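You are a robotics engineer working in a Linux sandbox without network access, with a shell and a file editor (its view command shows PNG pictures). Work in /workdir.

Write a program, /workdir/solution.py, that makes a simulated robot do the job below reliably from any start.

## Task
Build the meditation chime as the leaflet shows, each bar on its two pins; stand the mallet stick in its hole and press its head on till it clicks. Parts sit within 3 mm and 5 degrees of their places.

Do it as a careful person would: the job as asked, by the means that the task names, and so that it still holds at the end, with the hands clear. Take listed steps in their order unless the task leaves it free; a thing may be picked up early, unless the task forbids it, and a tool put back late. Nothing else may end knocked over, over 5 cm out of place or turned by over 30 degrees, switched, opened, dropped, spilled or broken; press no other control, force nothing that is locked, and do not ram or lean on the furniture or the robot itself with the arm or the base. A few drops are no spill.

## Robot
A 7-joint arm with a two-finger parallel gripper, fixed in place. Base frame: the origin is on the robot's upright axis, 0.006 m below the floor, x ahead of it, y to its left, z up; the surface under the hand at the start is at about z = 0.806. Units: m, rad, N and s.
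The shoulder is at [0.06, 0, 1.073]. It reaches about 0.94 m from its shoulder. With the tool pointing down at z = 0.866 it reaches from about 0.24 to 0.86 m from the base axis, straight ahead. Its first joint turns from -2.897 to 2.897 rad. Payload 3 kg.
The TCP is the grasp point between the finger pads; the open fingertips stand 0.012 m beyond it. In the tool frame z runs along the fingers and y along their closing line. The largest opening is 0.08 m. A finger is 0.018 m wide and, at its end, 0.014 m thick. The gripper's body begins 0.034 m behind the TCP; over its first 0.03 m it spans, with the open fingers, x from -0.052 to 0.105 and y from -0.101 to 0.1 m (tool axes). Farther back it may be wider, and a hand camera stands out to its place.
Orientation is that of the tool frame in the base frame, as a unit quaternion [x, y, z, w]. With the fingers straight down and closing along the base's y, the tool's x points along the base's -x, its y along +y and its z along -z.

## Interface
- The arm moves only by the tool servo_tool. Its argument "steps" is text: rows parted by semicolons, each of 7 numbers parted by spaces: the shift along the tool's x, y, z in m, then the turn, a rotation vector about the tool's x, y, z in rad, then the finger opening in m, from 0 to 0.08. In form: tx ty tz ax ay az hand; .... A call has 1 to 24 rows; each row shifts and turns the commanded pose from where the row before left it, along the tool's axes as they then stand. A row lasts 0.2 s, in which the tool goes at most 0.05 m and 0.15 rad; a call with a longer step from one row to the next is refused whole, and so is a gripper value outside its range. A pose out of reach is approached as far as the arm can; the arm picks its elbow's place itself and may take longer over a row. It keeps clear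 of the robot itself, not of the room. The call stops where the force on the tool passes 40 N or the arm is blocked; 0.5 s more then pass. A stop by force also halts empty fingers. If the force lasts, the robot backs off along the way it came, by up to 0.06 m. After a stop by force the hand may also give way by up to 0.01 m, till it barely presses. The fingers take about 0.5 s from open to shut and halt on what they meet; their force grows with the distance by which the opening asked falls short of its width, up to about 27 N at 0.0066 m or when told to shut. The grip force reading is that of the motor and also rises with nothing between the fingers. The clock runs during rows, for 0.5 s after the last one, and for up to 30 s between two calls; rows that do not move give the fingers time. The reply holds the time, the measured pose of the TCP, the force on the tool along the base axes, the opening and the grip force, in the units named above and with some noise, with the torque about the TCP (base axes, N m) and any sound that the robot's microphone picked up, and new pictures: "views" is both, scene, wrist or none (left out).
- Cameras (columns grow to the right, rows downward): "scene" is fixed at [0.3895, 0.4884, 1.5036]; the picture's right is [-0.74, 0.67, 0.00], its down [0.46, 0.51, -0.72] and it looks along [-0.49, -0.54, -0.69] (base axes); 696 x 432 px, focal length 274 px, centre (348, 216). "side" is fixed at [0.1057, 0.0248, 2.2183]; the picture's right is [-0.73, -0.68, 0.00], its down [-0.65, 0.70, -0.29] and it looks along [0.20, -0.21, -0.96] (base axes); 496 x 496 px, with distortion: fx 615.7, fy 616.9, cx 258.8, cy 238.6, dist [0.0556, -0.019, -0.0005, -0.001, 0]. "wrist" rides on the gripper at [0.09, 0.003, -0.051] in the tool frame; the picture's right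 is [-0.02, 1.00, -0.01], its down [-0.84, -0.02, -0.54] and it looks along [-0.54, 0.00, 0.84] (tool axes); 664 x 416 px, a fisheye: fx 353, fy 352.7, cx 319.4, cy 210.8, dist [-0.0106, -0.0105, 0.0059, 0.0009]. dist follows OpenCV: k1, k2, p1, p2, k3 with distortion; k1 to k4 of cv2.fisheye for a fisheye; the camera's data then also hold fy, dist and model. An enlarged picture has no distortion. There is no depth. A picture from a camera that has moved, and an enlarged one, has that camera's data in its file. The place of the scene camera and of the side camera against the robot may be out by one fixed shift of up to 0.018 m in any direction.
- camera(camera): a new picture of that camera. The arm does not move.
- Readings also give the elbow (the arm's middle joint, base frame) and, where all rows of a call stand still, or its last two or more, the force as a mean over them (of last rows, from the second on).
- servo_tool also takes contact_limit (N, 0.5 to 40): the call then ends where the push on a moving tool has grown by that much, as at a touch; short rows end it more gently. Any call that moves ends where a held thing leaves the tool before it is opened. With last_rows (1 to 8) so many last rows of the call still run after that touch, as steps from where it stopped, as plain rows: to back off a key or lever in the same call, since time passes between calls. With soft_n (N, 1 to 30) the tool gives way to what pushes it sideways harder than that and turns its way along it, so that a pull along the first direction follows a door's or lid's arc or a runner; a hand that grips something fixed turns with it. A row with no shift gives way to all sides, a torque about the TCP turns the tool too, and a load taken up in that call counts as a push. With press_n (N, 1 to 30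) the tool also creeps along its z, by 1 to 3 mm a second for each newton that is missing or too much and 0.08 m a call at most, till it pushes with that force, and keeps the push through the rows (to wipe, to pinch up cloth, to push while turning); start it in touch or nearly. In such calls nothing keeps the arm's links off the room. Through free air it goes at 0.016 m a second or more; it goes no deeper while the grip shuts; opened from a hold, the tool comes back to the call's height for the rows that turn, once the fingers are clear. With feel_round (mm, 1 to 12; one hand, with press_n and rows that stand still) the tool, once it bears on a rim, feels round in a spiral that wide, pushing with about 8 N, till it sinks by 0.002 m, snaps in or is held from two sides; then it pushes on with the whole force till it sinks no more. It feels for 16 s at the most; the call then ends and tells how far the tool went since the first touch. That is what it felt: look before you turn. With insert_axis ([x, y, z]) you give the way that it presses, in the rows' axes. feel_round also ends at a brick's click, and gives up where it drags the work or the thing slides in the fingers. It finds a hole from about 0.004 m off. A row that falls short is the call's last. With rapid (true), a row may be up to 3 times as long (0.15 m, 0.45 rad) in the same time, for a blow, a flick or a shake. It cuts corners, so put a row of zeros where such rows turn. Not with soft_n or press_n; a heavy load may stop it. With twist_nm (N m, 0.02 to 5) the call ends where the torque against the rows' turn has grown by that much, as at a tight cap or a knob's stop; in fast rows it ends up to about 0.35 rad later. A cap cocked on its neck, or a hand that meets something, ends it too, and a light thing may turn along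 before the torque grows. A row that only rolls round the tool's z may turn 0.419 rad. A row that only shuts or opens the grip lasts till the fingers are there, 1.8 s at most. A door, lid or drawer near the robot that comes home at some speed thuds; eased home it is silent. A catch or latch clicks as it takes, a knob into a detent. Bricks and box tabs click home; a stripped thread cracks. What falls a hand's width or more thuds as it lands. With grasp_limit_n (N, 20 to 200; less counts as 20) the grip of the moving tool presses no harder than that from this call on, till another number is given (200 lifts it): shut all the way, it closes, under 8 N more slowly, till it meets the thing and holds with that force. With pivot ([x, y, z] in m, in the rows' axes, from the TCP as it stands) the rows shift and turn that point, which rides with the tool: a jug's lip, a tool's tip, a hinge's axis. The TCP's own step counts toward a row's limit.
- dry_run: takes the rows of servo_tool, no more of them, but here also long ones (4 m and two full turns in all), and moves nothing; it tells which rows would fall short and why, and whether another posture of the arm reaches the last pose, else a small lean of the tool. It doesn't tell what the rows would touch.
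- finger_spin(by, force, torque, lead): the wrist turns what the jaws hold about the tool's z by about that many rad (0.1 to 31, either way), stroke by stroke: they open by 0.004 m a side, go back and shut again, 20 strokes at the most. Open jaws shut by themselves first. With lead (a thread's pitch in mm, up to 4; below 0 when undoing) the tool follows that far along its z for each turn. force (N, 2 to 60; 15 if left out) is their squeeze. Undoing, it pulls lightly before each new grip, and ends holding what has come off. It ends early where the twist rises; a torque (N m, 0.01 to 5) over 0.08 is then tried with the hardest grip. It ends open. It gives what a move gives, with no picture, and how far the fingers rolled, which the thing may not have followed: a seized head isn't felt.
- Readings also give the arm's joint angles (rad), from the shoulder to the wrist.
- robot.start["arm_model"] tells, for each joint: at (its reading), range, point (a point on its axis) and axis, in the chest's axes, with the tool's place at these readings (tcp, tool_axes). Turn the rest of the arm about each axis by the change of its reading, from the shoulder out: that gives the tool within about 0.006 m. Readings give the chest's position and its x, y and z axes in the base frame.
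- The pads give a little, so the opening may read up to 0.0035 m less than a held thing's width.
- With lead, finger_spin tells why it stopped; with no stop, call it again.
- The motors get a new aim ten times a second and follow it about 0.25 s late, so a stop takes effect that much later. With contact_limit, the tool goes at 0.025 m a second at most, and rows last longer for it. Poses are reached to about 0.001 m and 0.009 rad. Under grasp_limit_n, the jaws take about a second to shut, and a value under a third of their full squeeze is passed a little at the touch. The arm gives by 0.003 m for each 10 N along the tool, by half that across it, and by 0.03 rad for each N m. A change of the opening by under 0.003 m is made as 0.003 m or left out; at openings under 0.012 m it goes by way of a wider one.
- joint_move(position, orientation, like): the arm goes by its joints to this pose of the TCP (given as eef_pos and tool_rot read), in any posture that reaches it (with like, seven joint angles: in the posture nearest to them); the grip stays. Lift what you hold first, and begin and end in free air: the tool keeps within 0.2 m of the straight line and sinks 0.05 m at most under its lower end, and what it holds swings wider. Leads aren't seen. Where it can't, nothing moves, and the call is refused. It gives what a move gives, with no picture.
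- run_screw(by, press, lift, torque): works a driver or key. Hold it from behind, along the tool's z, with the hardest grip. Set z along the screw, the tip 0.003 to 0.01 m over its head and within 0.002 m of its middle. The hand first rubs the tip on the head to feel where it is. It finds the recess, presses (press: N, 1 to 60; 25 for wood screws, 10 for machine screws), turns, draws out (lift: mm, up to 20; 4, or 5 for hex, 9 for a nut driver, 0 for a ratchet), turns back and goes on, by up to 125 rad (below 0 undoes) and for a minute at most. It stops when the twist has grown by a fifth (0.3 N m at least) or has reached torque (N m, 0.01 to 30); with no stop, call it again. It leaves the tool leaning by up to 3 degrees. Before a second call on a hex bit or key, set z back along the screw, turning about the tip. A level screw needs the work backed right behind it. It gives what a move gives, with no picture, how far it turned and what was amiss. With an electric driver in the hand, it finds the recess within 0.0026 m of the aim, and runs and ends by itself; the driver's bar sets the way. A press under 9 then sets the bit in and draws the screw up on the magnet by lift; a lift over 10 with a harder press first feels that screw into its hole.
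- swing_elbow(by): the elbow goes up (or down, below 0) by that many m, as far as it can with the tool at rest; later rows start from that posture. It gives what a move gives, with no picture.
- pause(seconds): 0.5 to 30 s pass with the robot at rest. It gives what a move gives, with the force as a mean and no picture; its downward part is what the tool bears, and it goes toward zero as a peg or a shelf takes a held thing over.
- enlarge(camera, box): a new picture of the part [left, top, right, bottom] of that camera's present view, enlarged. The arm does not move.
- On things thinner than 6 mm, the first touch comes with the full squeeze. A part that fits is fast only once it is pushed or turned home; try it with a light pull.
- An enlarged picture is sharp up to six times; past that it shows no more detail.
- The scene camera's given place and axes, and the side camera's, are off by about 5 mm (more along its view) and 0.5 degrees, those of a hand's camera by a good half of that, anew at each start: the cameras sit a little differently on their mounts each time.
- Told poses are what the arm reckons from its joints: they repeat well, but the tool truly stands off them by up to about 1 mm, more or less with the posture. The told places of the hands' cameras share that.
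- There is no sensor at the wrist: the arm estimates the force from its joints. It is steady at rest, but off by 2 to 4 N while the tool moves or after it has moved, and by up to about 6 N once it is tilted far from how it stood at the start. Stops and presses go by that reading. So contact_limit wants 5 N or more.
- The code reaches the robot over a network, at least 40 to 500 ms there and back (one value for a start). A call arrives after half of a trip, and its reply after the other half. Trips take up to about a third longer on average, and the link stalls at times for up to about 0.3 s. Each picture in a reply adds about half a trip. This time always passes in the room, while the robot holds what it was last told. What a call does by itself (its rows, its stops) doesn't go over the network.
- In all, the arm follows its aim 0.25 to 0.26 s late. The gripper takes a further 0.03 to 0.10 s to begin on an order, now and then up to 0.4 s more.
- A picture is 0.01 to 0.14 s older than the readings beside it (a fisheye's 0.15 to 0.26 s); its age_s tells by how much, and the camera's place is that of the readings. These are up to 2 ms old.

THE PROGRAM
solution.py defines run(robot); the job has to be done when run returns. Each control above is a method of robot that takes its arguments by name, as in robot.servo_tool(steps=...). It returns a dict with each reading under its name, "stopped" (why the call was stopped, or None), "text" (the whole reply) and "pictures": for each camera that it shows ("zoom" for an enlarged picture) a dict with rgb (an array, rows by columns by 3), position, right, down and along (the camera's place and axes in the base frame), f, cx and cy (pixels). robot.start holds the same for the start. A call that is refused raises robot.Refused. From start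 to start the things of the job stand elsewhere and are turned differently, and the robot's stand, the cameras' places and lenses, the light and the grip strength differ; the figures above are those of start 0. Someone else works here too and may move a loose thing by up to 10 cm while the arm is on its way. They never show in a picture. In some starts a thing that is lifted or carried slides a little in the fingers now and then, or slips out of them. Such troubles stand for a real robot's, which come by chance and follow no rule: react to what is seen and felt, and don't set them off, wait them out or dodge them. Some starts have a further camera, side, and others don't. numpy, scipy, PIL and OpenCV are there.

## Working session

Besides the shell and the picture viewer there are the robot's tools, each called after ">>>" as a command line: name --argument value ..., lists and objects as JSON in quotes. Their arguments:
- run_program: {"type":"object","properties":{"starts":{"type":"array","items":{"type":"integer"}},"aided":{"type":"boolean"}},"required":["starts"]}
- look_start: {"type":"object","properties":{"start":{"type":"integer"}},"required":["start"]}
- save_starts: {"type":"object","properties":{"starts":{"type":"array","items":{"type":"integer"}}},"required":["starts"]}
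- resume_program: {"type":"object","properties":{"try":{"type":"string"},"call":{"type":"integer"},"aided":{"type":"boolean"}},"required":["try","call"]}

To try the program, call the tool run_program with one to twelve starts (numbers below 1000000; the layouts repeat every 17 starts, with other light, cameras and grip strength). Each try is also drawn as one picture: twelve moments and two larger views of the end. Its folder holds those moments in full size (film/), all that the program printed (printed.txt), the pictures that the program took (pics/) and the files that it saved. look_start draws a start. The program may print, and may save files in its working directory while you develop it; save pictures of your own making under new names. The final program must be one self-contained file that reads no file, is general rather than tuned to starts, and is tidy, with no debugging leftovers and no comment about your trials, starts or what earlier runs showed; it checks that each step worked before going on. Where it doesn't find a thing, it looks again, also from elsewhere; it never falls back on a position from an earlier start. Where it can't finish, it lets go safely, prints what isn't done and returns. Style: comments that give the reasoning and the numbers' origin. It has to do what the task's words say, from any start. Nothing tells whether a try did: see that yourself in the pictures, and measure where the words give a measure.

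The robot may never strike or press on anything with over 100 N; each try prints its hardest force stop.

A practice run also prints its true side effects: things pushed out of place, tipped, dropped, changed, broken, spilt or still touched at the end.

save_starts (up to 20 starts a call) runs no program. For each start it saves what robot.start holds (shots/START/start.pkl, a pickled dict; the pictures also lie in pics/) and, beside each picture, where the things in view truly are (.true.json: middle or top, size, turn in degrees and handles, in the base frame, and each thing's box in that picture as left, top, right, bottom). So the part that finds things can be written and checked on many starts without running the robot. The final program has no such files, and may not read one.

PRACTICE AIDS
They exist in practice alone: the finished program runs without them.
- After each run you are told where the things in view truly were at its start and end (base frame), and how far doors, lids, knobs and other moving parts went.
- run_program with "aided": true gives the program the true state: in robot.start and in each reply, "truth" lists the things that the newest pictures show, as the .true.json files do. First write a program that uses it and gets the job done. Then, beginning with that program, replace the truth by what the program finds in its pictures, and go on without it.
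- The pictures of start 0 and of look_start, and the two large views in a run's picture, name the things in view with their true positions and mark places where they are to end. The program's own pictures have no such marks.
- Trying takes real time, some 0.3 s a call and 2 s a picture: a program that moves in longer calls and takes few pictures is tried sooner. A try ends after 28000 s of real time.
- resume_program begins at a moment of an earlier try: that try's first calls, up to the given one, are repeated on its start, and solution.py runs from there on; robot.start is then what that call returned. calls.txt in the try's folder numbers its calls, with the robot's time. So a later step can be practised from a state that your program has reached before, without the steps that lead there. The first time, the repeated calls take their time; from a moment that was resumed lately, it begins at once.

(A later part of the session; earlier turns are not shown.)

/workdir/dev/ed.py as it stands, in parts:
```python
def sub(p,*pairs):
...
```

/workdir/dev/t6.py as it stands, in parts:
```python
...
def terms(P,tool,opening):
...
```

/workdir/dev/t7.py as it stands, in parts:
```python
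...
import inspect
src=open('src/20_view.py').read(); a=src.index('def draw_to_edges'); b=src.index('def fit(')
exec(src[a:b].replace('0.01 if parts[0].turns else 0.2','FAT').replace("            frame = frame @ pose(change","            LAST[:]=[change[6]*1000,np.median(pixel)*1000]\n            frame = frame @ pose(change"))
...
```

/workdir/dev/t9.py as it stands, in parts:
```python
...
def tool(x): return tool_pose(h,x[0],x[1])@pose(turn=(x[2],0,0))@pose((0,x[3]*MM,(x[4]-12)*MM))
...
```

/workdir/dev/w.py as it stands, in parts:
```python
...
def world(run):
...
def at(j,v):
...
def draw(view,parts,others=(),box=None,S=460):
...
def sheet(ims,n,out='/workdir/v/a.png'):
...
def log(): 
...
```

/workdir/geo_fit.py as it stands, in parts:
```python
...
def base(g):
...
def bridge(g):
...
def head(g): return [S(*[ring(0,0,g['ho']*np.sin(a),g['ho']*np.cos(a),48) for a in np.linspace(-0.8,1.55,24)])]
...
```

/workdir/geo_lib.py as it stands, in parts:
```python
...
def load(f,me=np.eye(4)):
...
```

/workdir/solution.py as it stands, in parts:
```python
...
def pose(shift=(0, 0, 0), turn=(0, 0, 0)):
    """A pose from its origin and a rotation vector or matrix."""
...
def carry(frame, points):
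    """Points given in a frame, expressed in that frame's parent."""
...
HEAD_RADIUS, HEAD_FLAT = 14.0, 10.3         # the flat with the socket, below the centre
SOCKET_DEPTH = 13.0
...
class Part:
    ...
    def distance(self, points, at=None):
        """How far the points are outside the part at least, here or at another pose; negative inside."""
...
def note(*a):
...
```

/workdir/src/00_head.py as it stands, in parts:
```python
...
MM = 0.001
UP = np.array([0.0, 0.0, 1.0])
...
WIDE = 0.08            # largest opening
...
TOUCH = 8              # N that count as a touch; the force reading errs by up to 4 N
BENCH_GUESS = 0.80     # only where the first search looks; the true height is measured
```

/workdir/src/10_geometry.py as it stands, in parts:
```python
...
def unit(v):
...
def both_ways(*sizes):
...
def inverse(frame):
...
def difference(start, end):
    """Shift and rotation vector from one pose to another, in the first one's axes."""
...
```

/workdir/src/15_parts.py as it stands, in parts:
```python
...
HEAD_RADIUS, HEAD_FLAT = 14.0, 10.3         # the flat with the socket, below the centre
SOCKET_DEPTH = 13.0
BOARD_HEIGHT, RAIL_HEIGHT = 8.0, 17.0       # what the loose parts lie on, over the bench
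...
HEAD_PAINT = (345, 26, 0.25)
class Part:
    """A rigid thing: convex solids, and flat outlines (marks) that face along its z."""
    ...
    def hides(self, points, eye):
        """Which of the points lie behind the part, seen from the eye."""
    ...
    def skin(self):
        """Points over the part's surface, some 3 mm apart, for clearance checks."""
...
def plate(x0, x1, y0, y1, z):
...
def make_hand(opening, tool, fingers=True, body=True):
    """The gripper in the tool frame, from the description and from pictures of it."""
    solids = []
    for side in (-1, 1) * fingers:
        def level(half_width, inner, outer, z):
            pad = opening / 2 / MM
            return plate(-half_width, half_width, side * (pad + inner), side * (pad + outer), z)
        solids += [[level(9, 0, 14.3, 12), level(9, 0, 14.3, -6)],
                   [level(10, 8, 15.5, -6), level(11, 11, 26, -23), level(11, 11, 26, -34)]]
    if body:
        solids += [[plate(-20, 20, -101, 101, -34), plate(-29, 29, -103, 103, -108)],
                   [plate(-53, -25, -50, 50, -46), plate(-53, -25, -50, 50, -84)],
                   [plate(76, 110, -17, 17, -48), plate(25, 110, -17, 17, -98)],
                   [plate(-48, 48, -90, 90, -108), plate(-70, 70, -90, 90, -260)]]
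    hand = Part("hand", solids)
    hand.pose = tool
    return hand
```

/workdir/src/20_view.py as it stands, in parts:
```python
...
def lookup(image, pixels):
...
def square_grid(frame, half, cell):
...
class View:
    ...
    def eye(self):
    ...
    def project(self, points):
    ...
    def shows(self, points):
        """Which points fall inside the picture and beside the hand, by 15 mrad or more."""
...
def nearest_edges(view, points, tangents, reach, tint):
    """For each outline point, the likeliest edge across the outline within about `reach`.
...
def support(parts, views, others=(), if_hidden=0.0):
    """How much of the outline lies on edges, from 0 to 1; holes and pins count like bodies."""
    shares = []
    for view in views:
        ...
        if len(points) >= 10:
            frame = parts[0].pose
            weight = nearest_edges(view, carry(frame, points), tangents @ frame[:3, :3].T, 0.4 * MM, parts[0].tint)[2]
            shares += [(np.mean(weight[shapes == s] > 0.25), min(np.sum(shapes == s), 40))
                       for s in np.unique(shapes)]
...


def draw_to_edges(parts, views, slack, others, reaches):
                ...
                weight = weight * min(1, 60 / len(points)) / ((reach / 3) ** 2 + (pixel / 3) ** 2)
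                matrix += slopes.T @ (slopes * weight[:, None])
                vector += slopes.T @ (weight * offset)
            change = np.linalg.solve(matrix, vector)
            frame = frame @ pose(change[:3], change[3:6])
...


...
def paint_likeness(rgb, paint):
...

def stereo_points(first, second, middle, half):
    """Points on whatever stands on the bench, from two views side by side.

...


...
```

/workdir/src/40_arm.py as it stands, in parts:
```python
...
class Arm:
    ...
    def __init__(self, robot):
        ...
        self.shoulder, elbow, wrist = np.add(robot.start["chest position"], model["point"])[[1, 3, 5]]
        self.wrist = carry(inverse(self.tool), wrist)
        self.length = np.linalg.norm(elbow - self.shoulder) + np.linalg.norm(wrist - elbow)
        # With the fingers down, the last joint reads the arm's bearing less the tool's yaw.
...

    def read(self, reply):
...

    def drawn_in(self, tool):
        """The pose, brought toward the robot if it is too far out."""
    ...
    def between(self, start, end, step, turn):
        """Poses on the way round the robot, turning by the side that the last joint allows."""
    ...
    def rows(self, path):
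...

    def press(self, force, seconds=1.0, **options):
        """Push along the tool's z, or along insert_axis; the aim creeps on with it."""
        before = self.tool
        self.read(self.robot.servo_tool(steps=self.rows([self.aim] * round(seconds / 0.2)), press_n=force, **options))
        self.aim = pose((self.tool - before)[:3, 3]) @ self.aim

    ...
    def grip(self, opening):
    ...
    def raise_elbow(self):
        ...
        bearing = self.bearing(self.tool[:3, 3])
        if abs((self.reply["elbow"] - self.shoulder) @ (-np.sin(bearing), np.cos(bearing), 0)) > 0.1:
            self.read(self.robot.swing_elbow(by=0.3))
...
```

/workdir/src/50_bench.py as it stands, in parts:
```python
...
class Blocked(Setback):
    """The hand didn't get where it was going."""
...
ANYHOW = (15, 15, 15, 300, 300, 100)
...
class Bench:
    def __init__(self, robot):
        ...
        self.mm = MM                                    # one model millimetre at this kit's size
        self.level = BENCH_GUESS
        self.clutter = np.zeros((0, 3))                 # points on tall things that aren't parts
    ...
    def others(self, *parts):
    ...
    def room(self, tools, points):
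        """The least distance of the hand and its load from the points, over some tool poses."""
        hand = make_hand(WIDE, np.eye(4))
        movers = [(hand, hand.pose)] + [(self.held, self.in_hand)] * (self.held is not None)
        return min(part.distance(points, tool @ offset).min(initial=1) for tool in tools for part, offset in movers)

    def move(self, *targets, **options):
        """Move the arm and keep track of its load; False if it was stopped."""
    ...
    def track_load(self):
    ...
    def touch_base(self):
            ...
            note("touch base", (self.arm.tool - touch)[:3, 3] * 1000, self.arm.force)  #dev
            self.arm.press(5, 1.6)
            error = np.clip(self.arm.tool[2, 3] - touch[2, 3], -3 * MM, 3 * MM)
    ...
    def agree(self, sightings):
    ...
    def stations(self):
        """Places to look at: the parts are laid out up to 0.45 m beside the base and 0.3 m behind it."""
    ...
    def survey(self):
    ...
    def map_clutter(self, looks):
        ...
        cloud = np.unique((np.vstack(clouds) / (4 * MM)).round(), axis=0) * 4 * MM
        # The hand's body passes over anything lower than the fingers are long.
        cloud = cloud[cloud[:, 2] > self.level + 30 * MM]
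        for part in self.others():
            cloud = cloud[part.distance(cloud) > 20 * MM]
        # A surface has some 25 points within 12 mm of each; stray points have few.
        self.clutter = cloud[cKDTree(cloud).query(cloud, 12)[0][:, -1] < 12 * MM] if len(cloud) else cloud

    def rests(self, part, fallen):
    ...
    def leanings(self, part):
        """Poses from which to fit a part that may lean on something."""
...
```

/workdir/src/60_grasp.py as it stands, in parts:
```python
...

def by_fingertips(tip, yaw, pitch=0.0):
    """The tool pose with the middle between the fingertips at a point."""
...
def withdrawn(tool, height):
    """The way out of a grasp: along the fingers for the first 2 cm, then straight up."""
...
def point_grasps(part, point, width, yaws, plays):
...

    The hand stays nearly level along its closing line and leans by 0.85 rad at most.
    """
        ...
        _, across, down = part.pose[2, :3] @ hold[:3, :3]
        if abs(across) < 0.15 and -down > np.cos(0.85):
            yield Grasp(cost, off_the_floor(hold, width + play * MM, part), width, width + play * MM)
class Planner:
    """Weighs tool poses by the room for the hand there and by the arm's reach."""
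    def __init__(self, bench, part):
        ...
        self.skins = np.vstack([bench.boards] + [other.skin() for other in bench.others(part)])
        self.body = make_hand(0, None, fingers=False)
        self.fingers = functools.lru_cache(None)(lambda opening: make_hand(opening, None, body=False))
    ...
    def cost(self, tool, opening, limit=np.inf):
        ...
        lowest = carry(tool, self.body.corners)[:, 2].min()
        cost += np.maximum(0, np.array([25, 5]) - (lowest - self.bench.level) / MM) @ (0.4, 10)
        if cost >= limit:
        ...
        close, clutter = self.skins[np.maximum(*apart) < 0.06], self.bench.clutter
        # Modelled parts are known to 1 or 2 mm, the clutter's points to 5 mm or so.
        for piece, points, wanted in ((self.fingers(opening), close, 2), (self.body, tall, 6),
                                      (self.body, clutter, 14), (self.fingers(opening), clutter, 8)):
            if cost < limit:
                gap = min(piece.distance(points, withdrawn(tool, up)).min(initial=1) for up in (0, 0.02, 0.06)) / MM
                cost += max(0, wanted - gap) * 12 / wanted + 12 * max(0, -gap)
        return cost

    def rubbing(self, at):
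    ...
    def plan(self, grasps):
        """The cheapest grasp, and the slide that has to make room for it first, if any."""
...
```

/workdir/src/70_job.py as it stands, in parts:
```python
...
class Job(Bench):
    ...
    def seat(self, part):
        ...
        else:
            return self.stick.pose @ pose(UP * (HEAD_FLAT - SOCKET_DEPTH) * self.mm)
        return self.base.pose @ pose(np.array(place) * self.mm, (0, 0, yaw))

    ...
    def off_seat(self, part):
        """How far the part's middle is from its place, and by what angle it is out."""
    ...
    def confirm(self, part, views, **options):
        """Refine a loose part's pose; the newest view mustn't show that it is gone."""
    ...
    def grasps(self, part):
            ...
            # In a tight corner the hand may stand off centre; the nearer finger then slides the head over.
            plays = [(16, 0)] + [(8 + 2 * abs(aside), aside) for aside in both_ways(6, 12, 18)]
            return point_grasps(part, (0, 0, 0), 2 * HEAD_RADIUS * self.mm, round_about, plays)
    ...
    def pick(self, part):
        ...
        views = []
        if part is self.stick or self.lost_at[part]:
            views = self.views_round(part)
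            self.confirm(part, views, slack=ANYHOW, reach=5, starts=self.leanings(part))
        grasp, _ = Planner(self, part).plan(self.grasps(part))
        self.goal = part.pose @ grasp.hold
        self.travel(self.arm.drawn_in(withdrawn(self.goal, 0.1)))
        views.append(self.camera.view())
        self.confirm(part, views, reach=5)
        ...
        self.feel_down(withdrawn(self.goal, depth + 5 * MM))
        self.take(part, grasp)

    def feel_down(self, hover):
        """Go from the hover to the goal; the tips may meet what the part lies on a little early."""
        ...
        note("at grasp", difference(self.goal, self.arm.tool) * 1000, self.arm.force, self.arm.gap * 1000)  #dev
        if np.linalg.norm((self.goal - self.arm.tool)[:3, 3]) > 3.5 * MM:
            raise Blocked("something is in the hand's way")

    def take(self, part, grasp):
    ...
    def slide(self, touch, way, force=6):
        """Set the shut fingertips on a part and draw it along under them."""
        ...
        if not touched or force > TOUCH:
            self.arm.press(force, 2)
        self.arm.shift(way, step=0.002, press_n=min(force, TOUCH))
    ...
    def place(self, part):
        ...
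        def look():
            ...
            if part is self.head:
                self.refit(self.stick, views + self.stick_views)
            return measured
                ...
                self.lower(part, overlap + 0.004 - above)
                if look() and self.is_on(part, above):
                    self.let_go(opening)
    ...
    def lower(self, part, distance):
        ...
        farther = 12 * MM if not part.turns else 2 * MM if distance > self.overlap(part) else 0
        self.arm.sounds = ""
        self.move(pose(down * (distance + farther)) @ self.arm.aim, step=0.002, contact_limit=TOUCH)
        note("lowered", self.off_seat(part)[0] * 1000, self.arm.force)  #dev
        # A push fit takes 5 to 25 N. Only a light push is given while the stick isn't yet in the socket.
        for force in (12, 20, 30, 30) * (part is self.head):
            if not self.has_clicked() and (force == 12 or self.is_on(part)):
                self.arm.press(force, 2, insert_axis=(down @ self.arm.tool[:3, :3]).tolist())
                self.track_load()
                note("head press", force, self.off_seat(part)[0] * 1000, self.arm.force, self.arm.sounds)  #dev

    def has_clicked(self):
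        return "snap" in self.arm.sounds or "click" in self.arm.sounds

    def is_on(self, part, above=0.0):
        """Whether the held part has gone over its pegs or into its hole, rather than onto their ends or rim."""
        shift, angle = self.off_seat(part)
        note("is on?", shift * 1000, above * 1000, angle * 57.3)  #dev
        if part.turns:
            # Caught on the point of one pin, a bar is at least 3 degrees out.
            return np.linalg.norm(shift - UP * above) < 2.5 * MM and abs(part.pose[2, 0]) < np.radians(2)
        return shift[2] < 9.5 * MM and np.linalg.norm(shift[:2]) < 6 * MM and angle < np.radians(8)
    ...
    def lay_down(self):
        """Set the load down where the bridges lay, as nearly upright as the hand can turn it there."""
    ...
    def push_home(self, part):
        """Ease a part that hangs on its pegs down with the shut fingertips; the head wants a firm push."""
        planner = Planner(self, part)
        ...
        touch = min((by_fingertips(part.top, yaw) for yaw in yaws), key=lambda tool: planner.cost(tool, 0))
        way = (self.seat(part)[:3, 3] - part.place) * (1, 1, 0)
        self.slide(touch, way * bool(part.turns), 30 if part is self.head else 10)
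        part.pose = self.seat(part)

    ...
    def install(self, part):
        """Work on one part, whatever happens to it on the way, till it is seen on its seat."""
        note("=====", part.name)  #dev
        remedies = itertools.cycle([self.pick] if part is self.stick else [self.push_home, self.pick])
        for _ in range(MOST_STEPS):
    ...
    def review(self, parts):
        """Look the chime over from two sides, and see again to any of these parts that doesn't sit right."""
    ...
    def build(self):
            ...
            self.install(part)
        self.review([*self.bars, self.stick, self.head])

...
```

```bash
cd /workdir
python3 - <<'E'
exec(open('/workdir/dev/ed.py').read())
sub('20_view.py','''                matrix += slopes.T @ (slopes * weight[:, None])
                vector += slopes.T @ (weight * offset)
''','''                grip, pull = slopes.T @ (slopes * weight[:, None]), slopes.T @ (weight * offset)
                # The arm's reckoning shifts by some 0.4 mm between postures. The hand is where
                # the last view was taken, so the others may give by that much.
                give = grip[:, :3] @ np.linalg.inv(grip[:3, :3] + np.eye(3) / (0.4 * MM) ** 2) * (view is not views[-1])
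                matrix += grip - give @ grip[:3]
                vector += pull - give @ pull[:3]
''','''            frame = parts[0].pose
            weight = nearest_edges(view, carry(frame, points), tangents @ frame[:3, :3].T, 0.4 * MM, parts[0].tint)[2]
''','''            frame, reach = parts[0].pose, (0.4 if view is views[-1] else 0.8) * MM
            weight = nearest_edges(view, carry(frame, points), tangents @ frame[:3, :3].T, reach, parts[0].tint)[2]
''')
sub('40_arm.py','''        """Push along the tool's z, or along insert_axis; the aim creeps on with it."""
        before = self.tool
        self.read(self.robot.servo_tool(steps=self.rows([self.aim] * round(seconds / 0.2)), press_n=force, **options))
''','''        """Push along the tool's z, or along insert_axis, for 2 s; the aim creeps on with it.

        The arm gives like a spring, so a firm push is eased off again before anything else is done.
        """
        before = self.tool
        for push in [force] + [LIGHT] * (force > TOUCH):
            self.read(self.robot.servo_tool(steps=self.rows([self.aim] * 10), press_n=push, **options))
''','def press(self, force, seconds=1.0, **options)','def press(self, force, **options)')
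sub('00_head.py','''BENCH_GUESS''','''LIGHT = 5              # N, the lightest push that this reading can keep up
BENCH_GUESS''')
sub('50_bench.py','self.arm.press(5, 1.6)','self.arm.press(LIGHT)')
sub('60_grasp.py','leans by 0.85 rad','leans by 0.9 rad','np.cos(0.85)','np.cos(0.91)','np.array([25, 5])','np.array([25, 2])',
'''        # Modelled parts are known to 1 or 2 mm, the clutter's points to 5 mm or so.
        for piece, points, wanted in ((self.fingers(opening), close, 2), (self.body, tall, 6),
                                      (self.body, clutter, 14), (self.fingers(opening), clutter, 8)):
            if cost < limit:
                gap = min(piece.distance(points, withdrawn(tool, up)).min(initial=1) for up in (0, 0.02, 0.06)) / MM
''','''        # Modelled parts are known to 1 or 2 mm. The clutter's points scatter by 5 mm, so several have to agree.
        for piece, points, wanted in ((self.fingers(opening), close, 2), (self.body, tall, 6),
                                      (self.body, clutter, 16), (self.fingers(opening), clutter, 10)):
            if cost < limit and len(points):
                gaps = np.min([piece.distance(points, withdrawn(tool, up)) for up in (0, 0.02, 0.06)], axis=0)
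                gap = (np.sort(gaps)[:8].mean() if points is clutter else gaps.min()) / MM
''')
sub('70_job.py','''            return self.stick.pose @ pose(UP * (HEAD_FLAT - SOCKET_DEPTH) * self.mm)
''','''            # The stick can lean by 2 degrees in its hole. The head meets it where it is, but should end upright.
            stick = self.stick.pose if self.held else self.seat(self.stick)
            return stick @ pose(UP * (HEAD_FLAT - SOCKET_DEPTH) * self.mm)
''',"if part is self.stick or self.lost_at[part]:","if not part.turns or self.lost_at[part]:",
'> 3.5 * MM:\n            raise Blocked("something','> 4 * MM:\n            raise Blocked("something',
'self.arm.press(force, 2)','self.arm.press(force)','views + self.stick_views','self.stick_views + views',
'if look() and self.is_on(part, above):','if part is self.head and self.press_on(part) or look() and self.is_on(part, above):',
'''        """Ease a part that hangs on its pegs down with the shut fingertips; the head wants a firm push."""''',
'''        """Ease a part down and over to its place with the shut fingertips; a loose head wants a firm push."""''',
'''        way = (self.seat(part)[:3, 3] - part.place) * (1, 1, 0)
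        self.slide(touch, way * bool(part.turns), 30 if part is self.head else 10)
''','''        way = self.seat(part)[:3, 3] - part.place
        self.slide(touch, way * (1, 1, 0), 30 if part is self.head and way[2] < -2 * MM else 10)
''','''itertools.cycle([self.pick] if part is self.stick else [self.push_home, self.pick])''',
'''itertools.cycle([self.push_home] * (part is not self.stick) + [self.pick] * (part is not self.head))''',
'self.review([*self.bars, self.stick, self.head])','self.review([*self.bars, self.head])')
between('70_job.py','''        self.arm.sounds = ""''','    def is_on(','''        self.arm.sounds = ""
        self.move(pose(down * (distance + farther)) @ self.arm.aim, step=0.002, contact_limit=TOUCH)
        note("lowered", self.off_seat(part)[0] * 1000, self.arm.force)  #dev

    def press_on(self, head):
        """Press the head on till it clicks, and stand the mallet upright; False if there is no click."""
        down = -self.stick.pose[:3, 2] @ self.arm.tool[:3, :3]
        # A push fit takes 5 to 25 N. The first, light push only lets the stick's end find the socket.
        for force in (12, 20, 30, 30):
            self.arm.press(force, insert_axis=down.tolist())
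            self.track_load()
            note("head press", force, self.off_seat(head)[0] * 1000, self.arm.force, self.arm.sounds)  #dev
            if "snap" in self.arm.sounds or "click" in self.arm.sounds:
                self.move(pose((self.seat(self.stick)[:3, 3] - head.place) * (1, 1, 0)) @ self.arm.aim, step=0.002)
                return True
            if not self.is_on(head):
                break
        return False

''')
E
cat > dev/x_head.py <<'E'

def _build(self):
    self.survey()
    self.bridges.sort(key=lambda bridge: np.linalg.norm(bridge.place - self.base.place))
    for part in (*self.bridges, self.stick, self.head): self.install(part)
    self.review([self.head])
Job.build=_build
MOST_STEPS=8
E
./build.sh && cat dev/x_head.py >> solution.py
```

```text
1788 solution.py
```

>>> run_program --starts '[5,11]' --aided true

```text
start 5: the program ran to its end; ended at 657 s after 287 calls; force stops 0; side effects: none; picture: runs/014_start5/film.png
truly, at the start (base frame, m): chime base middle [0.411, 0.385, 0.82], turned -45.0 degrees; pin bridge middle [0.518, 0.459, 0.821], turned 131.0 degrees; pin bridge middle [0.554, 0.522, 0.821], turned 130.0 degrees; chime bar middle [0.169, 0.593, 0.816], turned 132.0 degrees; chime bar middle [0.08, 0.692, 0.816], turned 136.0 degrees; chime bar middle [0.595, 0.173, 0.816], turned 134.0 degrees; chime bar middle [0.678, 0.061, 0.816], turned -47.0 degrees; chime bar middle [0.554, 0.212, 0.816], turned 151.0 degrees; chime bar middle [0.64, 0.124, 0.816], turned 145.0 degrees; chime bar middle [0.206, 0.543, 0.816], turned 131.0 degrees; chime bar middle [0.147, 0.655, 0.816], turned -65.0 degrees; mallet stick middle [0.637, 0.351, 0.879], turned 18.0 degrees; mallet head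 middle [0.427, 0.801, 0.808], turned 95.0 degrees; bar board middle [0.155, 0.621, 0.804], turned -49.0 degrees
truly, at the end (base frame, m): chime base middle [0.411, 0.385, 0.82], turned -45.0 degrees; pin bridge middle [0.377, 0.369, 0.85], turned 139.0 degrees; pin bridge middle [0.427, 0.42, 0.85], turned 132.0 degrees; chime bar middle [0.169, 0.593, 0.816], turned 132.0 degrees; chime bar middle [0.08, 0.692, 0.816], turned 136.0 degrees; chime bar middle [0.595, 0.173, 0.816], turned 134.0 degrees; chime bar middle [0.678, 0.061, 0.816], turned -47.0 degrees; chime bar middle [0.554, 0.212, 0.816], turned 151.0 degrees; chime bar middle [0.64, 0.124, 0.816], turned 145.0 degrees; chime bar middle [0.206, 0.543, 0.816], turned 131.0 degrees; chime bar middle [0.147, 0.655, 0.816], turned -65.0 degrees; mallet stick middle [0.515, 0.282, 0.882], turned 2.0 degrees; mallet head middle [0.556, 0.526, 0.816], turned 103.0 degrees; chime leaflet middle [0.671, 0.671, 0.928], turned -50.0 degrees; bridge board middle [0.544, 0.491, 0.81], turned -51.0 degrees; mat spray trigger middle [0.932, 0.388, 0.976], turned to -0.0 degrees (shut 0.0, open 20.0)
truly, parts that move: middle bench drawer slides from 0 (shut) to 360 (open) mm: 0 at the start, 0 to 0 on the way, 0 at the end; add key slides from 0 (shut) to 2 (open) mm: -0 at the start, -0 to -0 on the way, -0 at the end; start key slides from 0 (shut) to 2 (open) mm: -0 at the start, -0 to -0 on the way, -0 at the end; mat spray trigger turns from 0 (shut) to 20 (open) degrees: -0 at the start, -0 to -0 on the way, -0 at the end
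Stopped: the head couldn't be fitted. Not in place: red bar, orange bar, yellow bar, green bar, teal bar, blue bar, purple bar, white bar, head.

start 11: the program ran to its end; ended at 331 s after 186 calls; force stops 0; side effects: none; picture: runs/014_start11/film.png
truly, at the start (base frame, m): chime base middle [0.34, 0.432, 0.818], turned -44.0 degrees; pin bridge middle [0.462, 0.503, 0.818], turned 130.0 degrees; pin bridge middle [0.475, 0.549, 0.818], turned 133.0 degrees; chime bar middle [0.52, 0.195, 0.814], turned 112.0 degrees; chime bar middle [0.122, 0.62, 0.814], turned 152.0 degrees; chime bar middle [0.494, 0.236, 0.814], turned -57.0 degrees; chime bar middle [0.154, 0.58, 0.814], turned -43.0 degrees; chime bar middle [0.074, 0.638, 0.814], turned -34.0 degrees; chime bar middle [0.578, 0.062, 0.814], turned 129.0 degrees; chime bar middle [0.016, 0.671, 0.814], turned -3.0 degrees; chime bar middle [0.539, 0.12, 0.814], turned -72.0 degrees; mallet stick middle [0.598, 0.396, 0.876], turned 14.0 degrees; mallet head middle [0.316, 0.821, 0.806], turned -34.0 degrees; bar board middle [0.537, 0.149, 0.802], turned -59.0 degrees; add key middle [0.656, 0.266, 0.852], slid to -0.0 (shut 0.0, open 0.002); start key middle [0.676, 0.231, 0.852], slid to -0.0 (shut 0.0, open 0.002)
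truly, at the end (base frame, m): chime base middle [0.339, 0.432, 0.818], turned -44.0 degrees; pin bridge middle [0.305, 0.415, 0.847], turned 140.0 degrees; pin bridge middle [0.354, 0.466, 0.847], turned 133.0 degrees; chime bar middle [0.52, 0.195, 0.814], turned 112.0 degrees; chime bar middle [0.122, 0.62, 0.814], turned 152.0 degrees; chime bar middle [0.494, 0.236, 0.814], turned -57.0 degrees; chime bar middle [0.154, 0.58, 0.814], turned -43.0 degrees; chime bar middle [0.074, 0.638, 0.814], turned -34.0 degrees; chime bar middle [0.578, 0.062, 0.814], turned 129.0 degrees; chime bar middle [0.016, 0.671, 0.814], turned -3.0 degrees; chime bar middle [0.539, 0.12, 0.814], turned -72.0 degrees; mallet stick middle [0.444, 0.331, 0.879], turned 30.0 degrees; mallet head middle [0.444, 0.331, 0.955], turned -77.0 degrees; bridge board middle [0.479, 0.53, 0.807], turned -49.0 degrees; add key middle [0.656, 0.266, 0.852], slid to -0.0 (shut 0.0, open 0.002); mat spray trigger middle [0.762, 0.438, 0.974], turned to -0.0 degrees (shut 0.0, open 20.0)
truly, parts that move: add key slides from 0 (shut) to 2 (open) mm: -0 at the start, -0 to -0 on the way, -0 at the end; start key slides from 0 (shut) to 2 (open) mm: -0 at the start, -0 to -0 on the way, -0 at the end; clear key slides from 0 (shut) to 2 (open) mm: -0 at the start, -0 to -0 on the way, -0 at the end; middle bench drawer slides from 0 (shut) to 360 (open) mm: 39.5 at the start, 39.5 to 39.5 on the way, 39.5 at the end; mat spray trigger turns from 0 (shut) to 20 (open) degrees: -0 at the start, -0 to -0 on the way, -0 at the end
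The chime is built, and the mallet stands in its hole with its head on.
```

```bash
cd /workdir && W=125 ./L 014_start5 "== head" | grep -v "in hand\|refit head [01]\.[89]\|refit head 1\|move ended\|     head"| head -70; echo;  W=125 ./L 014_start11 "== head" | grep -v "in hand" 
```

```text
p52 ===== head
p52 off aim [-1.4 0.4 1.2 -0.3 4.7 3.1]
p54 refit head 0.77 [-0.8 -1.0 0.2 0.0 -0.0 0.0] T[0.3 -0.6 0.0]
p54 plan 71.26 32.00 [8.9 -15.8 5.3] [29.3 22.5 -43.8] 108.13 72.30
p55 plan 76.13 35.00 [9.1 -15.8 5.1] [32.0 25.8 -39.9] 109.38 72.30
p56 at grasp [4.1 -0.9 -18.0 -9.0 0.1 -3.2] [-3.6 -0.6 -2.7] 72.10
p56 SETBACK something is in the hand's way
p58 plan 83.64 35.00 [9.6 -15.5 5.1] [31.1 26.8 -39.9] 111.44 72.30
p59 plan 96.00 38.00 [10.4 -15.0 4.8] [31.9 31.5 -35.6] 115.25 72.30
p60 at grasp [4.8 -0.3 -19.1 -3.0 -4.6 -0.7] [-6.6 1.2 -4.8] 72.10
p60 SETBACK something is in the hand's way
p62 plan 98.53 35.00 [9.7 -15.4 5.1] [30.9 27.1 -39.9] 111.94 72.30
p63 plan 105.23 38.00 [10.3 -15.1 4.8] [32.1 31.4 -35.6] 114.95 72.30
p64 at grasp [4.0 -0.6 -16.2 -5.6 2.4 -1.1] [-6.3 1.7 -4.2] 72.10
p64 SETBACK something is in the hand's way
p66 plan 106.26 29.00 [8.9 -15.8 5.3] [26.0 19.3 -47.3] 107.31 72.30
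p67 plan 110.77 38.00 [9.7 -15.5 4.8] [33.4 30.0 -35.6] 112.45 72.30
p68 at grasp [2.0 -0.9 -7.7 -7.3 3.6 0.1] [-3.9 -2.2 -5.0] 72.10
p68 SETBACK something is in the hand's way
p70 plan 107.92 29.00 [8.9 -15.8 5.3] [26.0 19.3 -47.3] 107.25 72.30
p71 plan 116.12 35.00 [9.7 -15.4 5.1] [30.9 27.1 -39.9] 111.87 72.30
p72 at grasp [3.1 -1.0 -3.5 -9.7 6.4 -6.1] [-8.7 -4.4 -0.5] 72.10
p72 SETBACK something is in the hand's way
p72 off aim [-0.7 1.7 -1.4 2.1 1.0 0.5]
p74 plan 120.14 32.00 [9.2 -15.7 5.3] [28.9 23.0 -43.8] 109.18 72.30
p75 plan 131.40 35.00 [9.8 -15.4 5.1] [30.8 27.2 -39.9] 112.03 72.30
p76 at grasp [1.8 -0.7 -1.4 -6.0 -0.6 -0.5] [-6.1 -0.7 -1.7] 72.10
p76 gripped 26.90 28.30 33.80 [-4.8 -0.1 -2.5]
p76 place cost 0.06
p76   > servo_tool row 4: the held thing left the tool; the commanded pose is now the measured one {} [-4.7, -1.4, -4.8] 0.00
p76 SETBACK the head slipped out of the fingers
p79 spotted head 1.37 T[0.6 1.3 3.6]
p81 plan 38.45 29.00 [4.4 -11.5 5.3] [30.9 20.1 -43.8] 104.59 60.30
p82 plan 36.91 32.00 [6.4 -17.0 5.3] [32.3 17.8 -43.8] 100.68 72.30
p83 at grasp [-0.0 0.8 0.5 -2.7 1.5 2.4] [-5.7 -1.0 -3.5] 72.10
p83 gripped 26.60 28.30 33.90 [-5.4 -1.0 -3.8]
p83 lay down -67.91 [-0.0 0.0 10.0]
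p83   > servo_tool row 9: the arm was blocked (forearm on something outside); the commanded pose is now the measured one {'th
p83   > servo_tool None {'the forearm leant on something, up to 19 N': '', 'hardest press of base, trunk or arm so far': '43 
p83   > servo_tool None {'hardest press of base, trunk or arm so far': '43 N'} [-5.9, 0.1, -2.7] 0.04
p83   > servo_tool None {'hardest press of base, trunk or arm so far': '43 N'} [-4.7, 1.4, -1.9] 0.08
p83   > servo_tool None {'hardest press of base, trunk or arm so far': '43 N'} [-5.7, 0.1, -1.2] 0.08
p83 cpu 91.35

p48 ===== head
p50 refit head 0.95 [-0.0 1.3 -1.9 -0.0 0.0 0.0] T[-0.8 0.4 0.1]
p50 plan 52.99 23.00 [-11.7 -3.4 5.2] [-3.4 27.3 -50.3] -21.35 60.12
p51 refit head 0.97 [0.8 -0.4 -0.6 -0.0 -0.0 -0.0] T[0.0 -0.0 -0.5]
p51 plan 52.75 23.00 [-11.5 -3.8 5.2] [-4.4 27.1 -50.3] -19.18 60.12
p52 refit head 0.88 [0.1 -0.2 1.0 0.0 -0.0 0.0] T[0.1 -0.2 0.5]
p52 at grasp [0.6 -0.1 0.5 1.7 2.5 1.9] [1.3 -0.6 -1.1] 60.10
p52 gripped 26.50 28.12 33.70 [1.4 -0.7 -1.1]
p52 place cost 0.04
p53 refit head 0.95 [0.1 0.0 1.1 0.0 -0.0 -0.0] T[-0.1 -0.6 1.3]
p53 chime 0.97 [0.5 -0.9 -0.5 -1.7 0.0 0.2] T[-1.1 0.2 1.6]
p53 refit stick 0.94 [-0.1 0.3 0.2 0.6 -1.1 -7.9] T[-0.1 -0.1 0.3]
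p54 refit head 1.00 [0.2 0.0 -0.7 0.0 -0.0 -0.0] T[-0.1 -0.6 0.5]
p54 chime 0.96 [-0.1 0.1 0.1 -0.2 1.1 0.6] T[-1.2 0.3 1.6]
p54 refit stick 0.95 [-0.0 -0.2 0.5 0.3 -1.1 13.7] T[-0.0 -0.1 0.7]
p54 move ended row 8: touch [-10.8 0.3 -17.2 1.0 -5.5 4.6] [1.1 -1.2 -0.6]
p54 lowered [0.4 0.2 8.3] [1.1 -1.2 -0.6]
p54 head press 12 [-0.2 -0.0 7.3] [1.3 -0.6 4.0] 
p54 is on? [-0.2 -0.0 7.3] 0.00 0.00
p54   > servo_tool None {'heard': 'snap'} [0.3, -1.1, 19.7] 0.03
p54 head press 20 [0.3 0.3 1.9] [0.6 -0.9 6.1] snap
p55 off aim [0.6 0.5 2.3 0.3 -0.7 4.3]
p57 refit head 1.00 [0.5 0.0 1.0 0.0 0.0 -0.0] T[-0.2 0.5 0.6]
p57 on seat? head [0.5 0.0 1.0] 0.00
p57 ===== review
p59 refit head 1.00 [0.1 -0.1 -0.2 0.0 0.0 0.0] T[-0.1 -0.3 1.0]
p59 on seat? head [0.6 -0.1 0.8] 0.00
p59 cpu 33.84
```

```bash
cd /workdir && grep -n "hardest" runs/014_start5/log.txt | head -2 | cut -c1-330; grep -l "hardest press" runs/*/log.txt; ls runs/014_start5/film; python3 - <<'E'
import pickle,numpy as np
st,C=pickle.load(open('/workdir/runs/014_start5/calls.pkl','rb'))
print({k:np.round(v,3).tolist() for k,v in st['arm_model'].items() if k in('point','axis','tcp')})
for i,(n,kw,q) in enumerate(C):
    if q.get('stopped') and ('forearm' in q['stopped'] or 'left the tool' in q['stopped']): print(i,q['time'],q['eef_pos'],q['tool_rot'],q['joint angles'],q['elbow'])
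E
```

```text
299:c283 p83 t649   > servo_tool stopped in row 9: the arm was blocked (forearm on something outside); the commanded pose is now the measured one {'the forearm leant on something, up to 44 N': '', 'hardest press of base, trunk or arm so far': '43 N'} [-4.7, 0.1, -2.7] 0.03
301:c284 p83 t651   > servo_tool None {'the forearm leant on something, up to 19 N': '', 'hardest press of base, trunk or arm so far': '43 N'} [-4.4, 0.7, -3.9] 0.04
runs/014_start5/log.txt
00_0s.png
01_30s.png
02_56s.png
03_80s.png
04_130s.png
05_163s.png
06_221s.png
07_276s.png
08_349s.png
09_440s.png
10_555s.png
11_657s.png
{'point': [[0.06, 0.0, 0.0], [0.06, 0.0, 0.0], [0.044, -0.074, 0.307], [0.06, 0.004, 0.327], [0.138, 0.384, 0.265], [0.138, 0.384, 0.265], [0.156, 0.47, 0.158]], 'axis': [[0.0, 0.0, 1.0], [-0.979, 0.206, 0.0], [-0.049, -0.235, 0.971], [-0.98, 0.2, -0.002], [0.187, 0.913, -0.362], [-0.98, 0.2, 0.0], [-0.0, -0.0, -1.0]], 'tcp': [0.156, 0.47, 0.058]}
255 579.6 [0.4209, 0.7716, 0.9957] [0.863, 0.323, 0.364, -0.137] [1.388, 0.829, -0.347, 1.337, -0.38, 0.312, -2.293] [0.14, 0.276, 1.2291]
282 648.8 [0.5527, 0.5248, 0.8333] [0.917, 0.193, 0.341, -0.077] [1.33, 0.852, -0.611, 1.885, -0.463, -0.136, -2.035] [0.1729, 0.2629, 1.23]
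```

View /workdir/runs/014_start5/film.png

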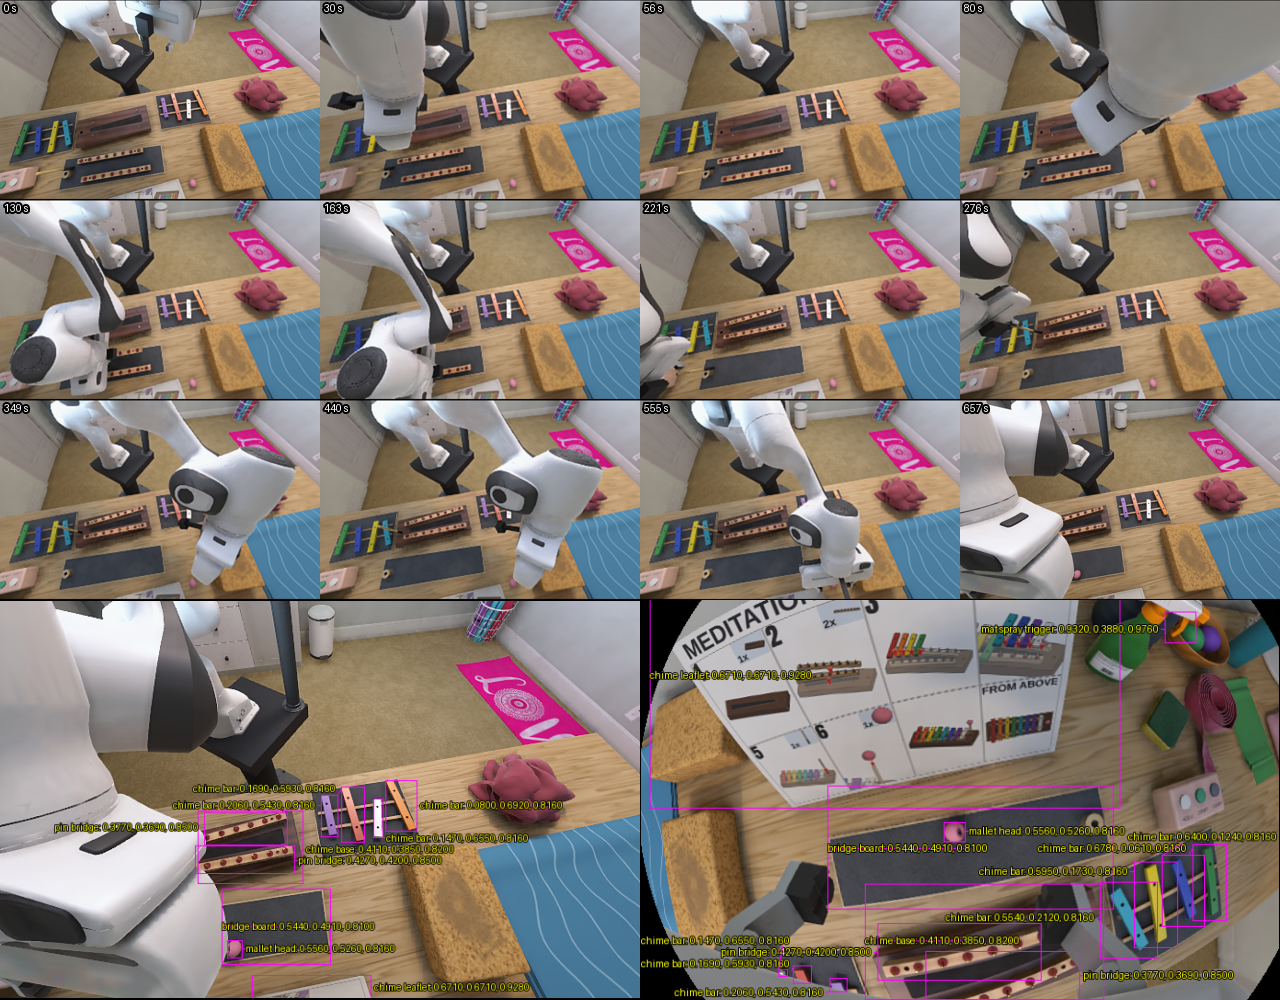

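```bash
cd /workdir
python3 - <<'E'
exec(open('/workdir/dev/ed.py').read())
sub('15_parts.py','''    hand.pose = tool
    return hand
''','''    hand.pose = tool
    return hand


def make_forearm():
    """From the wrist toward the elbow; it bulges to the arm's left."""
    return Part("forearm", [[plate(-half, half, -58, 130, z) for half, z in ((22, -52), (52, -22), (60, 300))]])
''')
sub('40_arm.py','''    def drawn_in(self, tool):''','''    def forearm(self, tool):
        """About where the forearm is at a tool pose, with the elbow up."""
        wrist = hub = carry(tool, self.wrist * UP)
        for _ in range(2):
            back = self.shoulder - wrist
            rise = np.sqrt(max(self.length ** 2 - back @ back, 0)) / 2
            elbow = wrist + back / 2 + rise * unit(UP - back * back[2] / (back @ back))
            left = unit(np.cross(tool[:3, 2], elbow - hub))
            wrist = hub + np.cross(left, tool[:3, 2]) * np.linalg.norm(self.wrist[:2])
        along = unit(elbow - wrist)
        return pose(wrist, np.column_stack([np.cross(left, along), left, along]))

    def drawn_in(self, tool):''')
E
cat > dev/t10.py <<'E'
exec(open('dev/w.py').read())
j,V=world('014_start5'); at(j,V[83]); C=j.arm.robot.C
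F=make_forearm(); P=np.vstack([p.skin() for p in j.built])
m=j.arm.robot.start['arm_model']
for i in (255,282):
    q=C[i][2]; j.arm.read(q); f=j.arm.forearm(j.arm.tool)
    T=pose(j.arm.robot.start['chest position'])
    for k in range(5): T=T@pose(m['point'][k],np.array(m['axis'][k])*(q['joint angles'][k]-m['at'][k]))@pose(-np.array(m['point'][k]))
    w=carry(T,m['point'][5]); z=-T[:3,:3]@m['axis'][4]; y=T[:3,:3]@m['axis'][5]; g=pose(w,np.column_stack([np.cross(y,z),y,z]))
    print(i,'model-true',difference(g,f)*1000,'gap',F.distance(P,f).min()*1000,F.distance(P,g).min()*1000)
for k in range(74,len(V)):
    print(k,[(t['centre'],t['tilt'],t['yaw']) for t in V[k].truth if t['name']=='mallet head'])
sheet([draw(V[k],[],box=(*np.clip(np.int32(V[k].project(V[82].poses[-1][:3,3])-w/2),0,664-w),w),S=280) for k,w in ((80,200),(81,200),(82,140),(83,180))],4)
E
python3 dev/rp.py 014_start5 && python3 dev/t10.py
```

```text
ended the head couldn't be fitted
255 model-true [   0.27   -1.23    0.12    3.42 -199.75    8.76] gap 168.8427694226678 155.75987826470356
282 model-true [   7.97  -36.72    1.24   17.39 -348.28  430.46] gap 5.684733250561257 -12.054864007406067
74 [([0.427, 0.801, 0.808], 0, 95.0)]
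75 [([0.427, 0.801, 0.808], 0, 95.0)]
76 [([0.427, 0.801, 0.808], 0, 95.0)]
77 [([0.434, 0.769, 0.808], 157, 115.0)]
78 [([0.434, 0.769, 0.808], 157, 115.0)]
79 [([0.434, 0.769, 0.808], 157, 115.0)]
80 [([0.434, 0.769, 0.808], 157, 115.0)]
81 [([0.434, 0.769, 0.808], 157, 115.0)]
82 [([0.434, 0.769, 0.808], 157, 115.0)]
83 [([0.434, 0.769, 0.808], 157, 115.0)]
```

View /workdir/v/a.png

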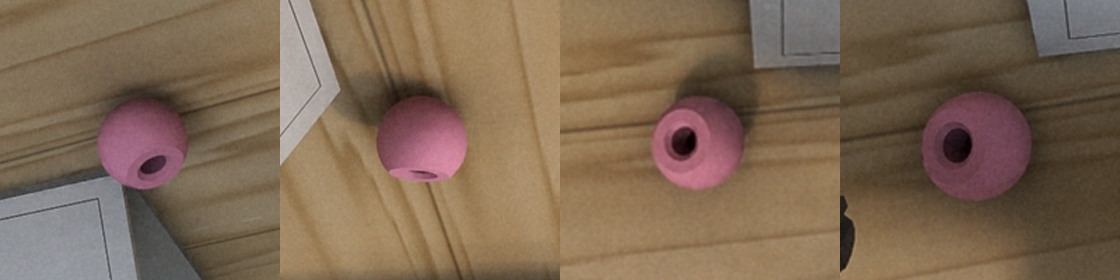

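```bash
cd /workdir && python3 - <<'E'
exec(open('/workdir/dev/ed.py').read())
sub('15_parts.py','SOCKET_DEPTH = 13.0','SOCKET_DEPTH, SOCKET_RADIUS = 13.0, 4.2')
sub('40_arm.py','np.cos(bearing), 0)) > 0.1:','np.cos(bearing), 0)) > 0.05:')
sub('20_view.py','''def stereo_points(''','''def socket_way(head, views, others, mm):
    """The way that the head's flat faces: where the ball looks cut off, or dark for its socket.

    Nothing of that shows while it rests on the flat.
    """
    ways = unit(np.random.default_rng(0).normal(size=(2000, 3)))
    score = np.zeros(len(ways))
    for view in views:
        # One ray for each square millimetre of the ball, short of its blurred rim.
        sight = unit(head.place - view.eye)
        rays = square_grid(pose(turn=np.linalg.svd(sight[None])[2][::-1].T), HEAD_RADIUS, 1).reshape(-1, 3)
        points, spread = head.place + rays * mm, (rays ** 2).sum(axis=1)
        used = (spread < (HEAD_RADIUS - 1) ** 2) & view.shows(points)
        used &= ~np.any([other.hides(points, view.eye) for other in others], axis=0)
        rgb = lookup(view.rgb, view.project(points[None]))
        plain = (paint_likeness(rgb, HEAD_PAINT) > 0.2) * (rgb[..., 0] > 0.5 * np.median(rgb[..., 0]))
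        short, slant = HEAD_FLAT - ways @ rays.T, (ways @ sight)[:, None]
        cut_off = -short > abs(slant) * np.sqrt(np.maximum(HEAD_RADIUS ** 2 - spread, 0))
        socket = (slant < 0) & (spread + (short / slant) ** 2 < HEAD_FLAT ** 2 + SOCKET_RADIUS ** 2)
        score += (cut_off | socket) @ (used * (1 - 2 * plain[0]))
    note("socket", score.max(), np.degrees(np.arccos(-ways[score.argmax()][2])))  #dev
    return ways[score.argmax()] if score.max() > 15 else -UP


def stereo_points(''')
sub('50_bench.py','''        """The least distance of the hand and its load from the points, over some tool poses."""
        hand = make_hand(WIDE, np.eye(4))
        movers = [(hand, hand.pose)] + [(self.held, self.in_hand)] * (self.held is not None)
        return min(part.distance(points, tool @ offset).min(initial=1) for tool in tools for part, offset in movers)
''','''        """The least distance of the forearm, the hand and its load from the points, over some tool poses."""
        hand = make_hand(WIDE, np.eye(4))
        movers = [(hand, hand.pose)] + [(self.held, self.in_hand)] * (self.held is not None)
        return min(*(part.distance(points, tool @ offset).min(initial=1) for tool in tools for part, offset in movers),
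                   *(self.arm.forearm_room(tool, points) for tool in tools))
''','''        # The hand's body passes over anything lower than the fingers are long.
        cloud = cloud[cloud[:, 2] > self.level + 30 * MM]
        for part in self.others():
            cloud = cloud[part.distance(cloud) > 20 * MM]
        # A surface has some 25 points within 12 mm of each; stray points have few.
        self.clutter = cloud[cKDTree(cloud).query(cloud, 12)[0][:, -1] < 12 * MM] if len(cloud) else cloud
''','''        cloud = cloud[cloud[:, 2] > self.level + 12 * MM]
        for part in self.others():
            cloud = cloud[part.distance(cloud) > 20 * MM]
        # A surface has some 25 points within 12 mm of each; stray points have few.
        cloud = cloud[cKDTree(cloud).query(cloud, 12)[0][:, -1] < 12 * MM]
        # Low points are told from the bench too poorly, but for those at the foot of something tall.
        self.clutter = cloud[cKDTree(cloud[cloud[:, 2] > self.level + 30 * MM]).query(cloud)[0] < 25 * MM]
''')
sub('40_arm.py','''    def forearm(self, tool):
        """About where the forearm is at a tool pose, with the elbow up."""''','''    def forearm_room(self, tool, points):
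        """How far the forearm stays from the points at a tool pose, less 15 mm for a leaning elbow."""''',
'''        return pose(wrist, np.column_stack([np.cross(left, along), left, along]))
''','''        at = pose(wrist, np.column_stack([np.cross(left, along), left, along]))
        return self.forearm.distance(points, at).min(initial=1) - 15 * MM
''','''        self.wrist = carry(inverse(self.tool), wrist)
''','''        self.wrist, self.forearm = carry(inverse(self.tool), wrist), make_forearm()
''')
sub('60_grasp.py','''                cost += max(0, wanted - gap) * 12 / wanted + 12 * max(0, -gap)
        return cost
''','''                cost += closeness(gap, wanted)
        return cost if cost >= limit else cost + closeness(self.arm.forearm_room(tool, self.coarse) / MM, 15)
''','''        self.body = make_hand(''','''        self.coarse = np.vstack([self.skins, bench.clutter])[::5]
        self.body = make_hand(''','''def by_fingertips(''','''def closeness(gap, wanted):
    return 12 * (max(0, 1 - gap / wanted) + max(0, -gap))


def by_fingertips(''')
sub('70_job.py','''            self.confirm(part, views, slack=ANYHOW, reach=5, starts=self.leanings(part))
''','''            self.confirm(part, views, slack=ANYHOW, reach=5, starts=self.leanings(part))
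        if part is self.head:
            way = socket_way(part, views, self.others(part), self.mm)
            part.pose = pose(part.place, unit(np.cross(way, UP)) * np.arccos(-way[2]))
''','''        self.take(part, grasp)

''','''        # Only resting on its flat is the head known to be square enough for the stick.
        tipped = part is self.head and part.pose[2, 2] < 0.99
        self.take(part, grasp)
        if tipped:
            self.lay_down()

''','both_ways(6, 12, 18)','both_ways(3, 6, 12, 18)')
E
./build.sh; cat > dev/t11.py <<'E'
exec(open('dev/t6.py').read().split('for st,which')[0])
j,V=world('014_start5')
for ks in ((53,54),(57,58),(73,74),(80,81),(81,),(82,83)):
    at(j,V[min(83,ks[-1]+1)]); socket_way(j.head,[V[k] for k in ks],j.others(j.head),j.mm)
at(j,V[23]); j.clutter=np.zeros((0,3)); j.map_clutter([(s,V[8+3*k:11+3*k]) for k,s in enumerate(j.stations())])
at(j,V[55]); p=j.head; t=time.time()
P=Planner(j,p); g,s=P.plan(j.grasps(p)); log(); print(terms(P,p.pose@g.hold,g.opening),j.arm.forearm_room(p.pose@g.hold,P.coarse),time.time()-t)
for b in j.bars: b.pose=j.seat(b)
P=Planner(j,p); g,s=P.plan(j.grasps(p)); log(); print(terms(P,p.pose@g.hold,g.opening),j.arm.forearm_room(p.pose@g.hold,P.coarse))
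print(cKDTree(np.zeros((0,3))).query(np.zeros((0,3)),12)[0][:,-1],cKDTree(np.zeros((0,3))).query(np.ones((2,3)))[0])
E
python3 dev/t11.py
```

```text
1844 solution.py
socket 36.00 95.07
socket 23.00 36.28
socket 11.00 42.73
socket 0.00 66.41
socket 2.00 126.30
socket 77.00 160.10
plan 133.52 29.00 [9.2 -15.7 5.3] [25.7 19.7 -47.3] 108.14 72.30
strain 14.0 spare 2 low 23 f-skin 34.7 b-skin 23.6 b-cl -1.7 f-cl -6.2 0.010052426994149946 3.457549810409546
plan 132.90 29.00 [9.2 -15.7 5.3] [25.7 19.7 -47.3] 108.14 72.30
strain 14.0 spare 2 low 23 f-skin 34.7 b-skin 23.6 b-cl -1.7 f-cl -6.2 0.010832312133667601
[] [inf inf]
```

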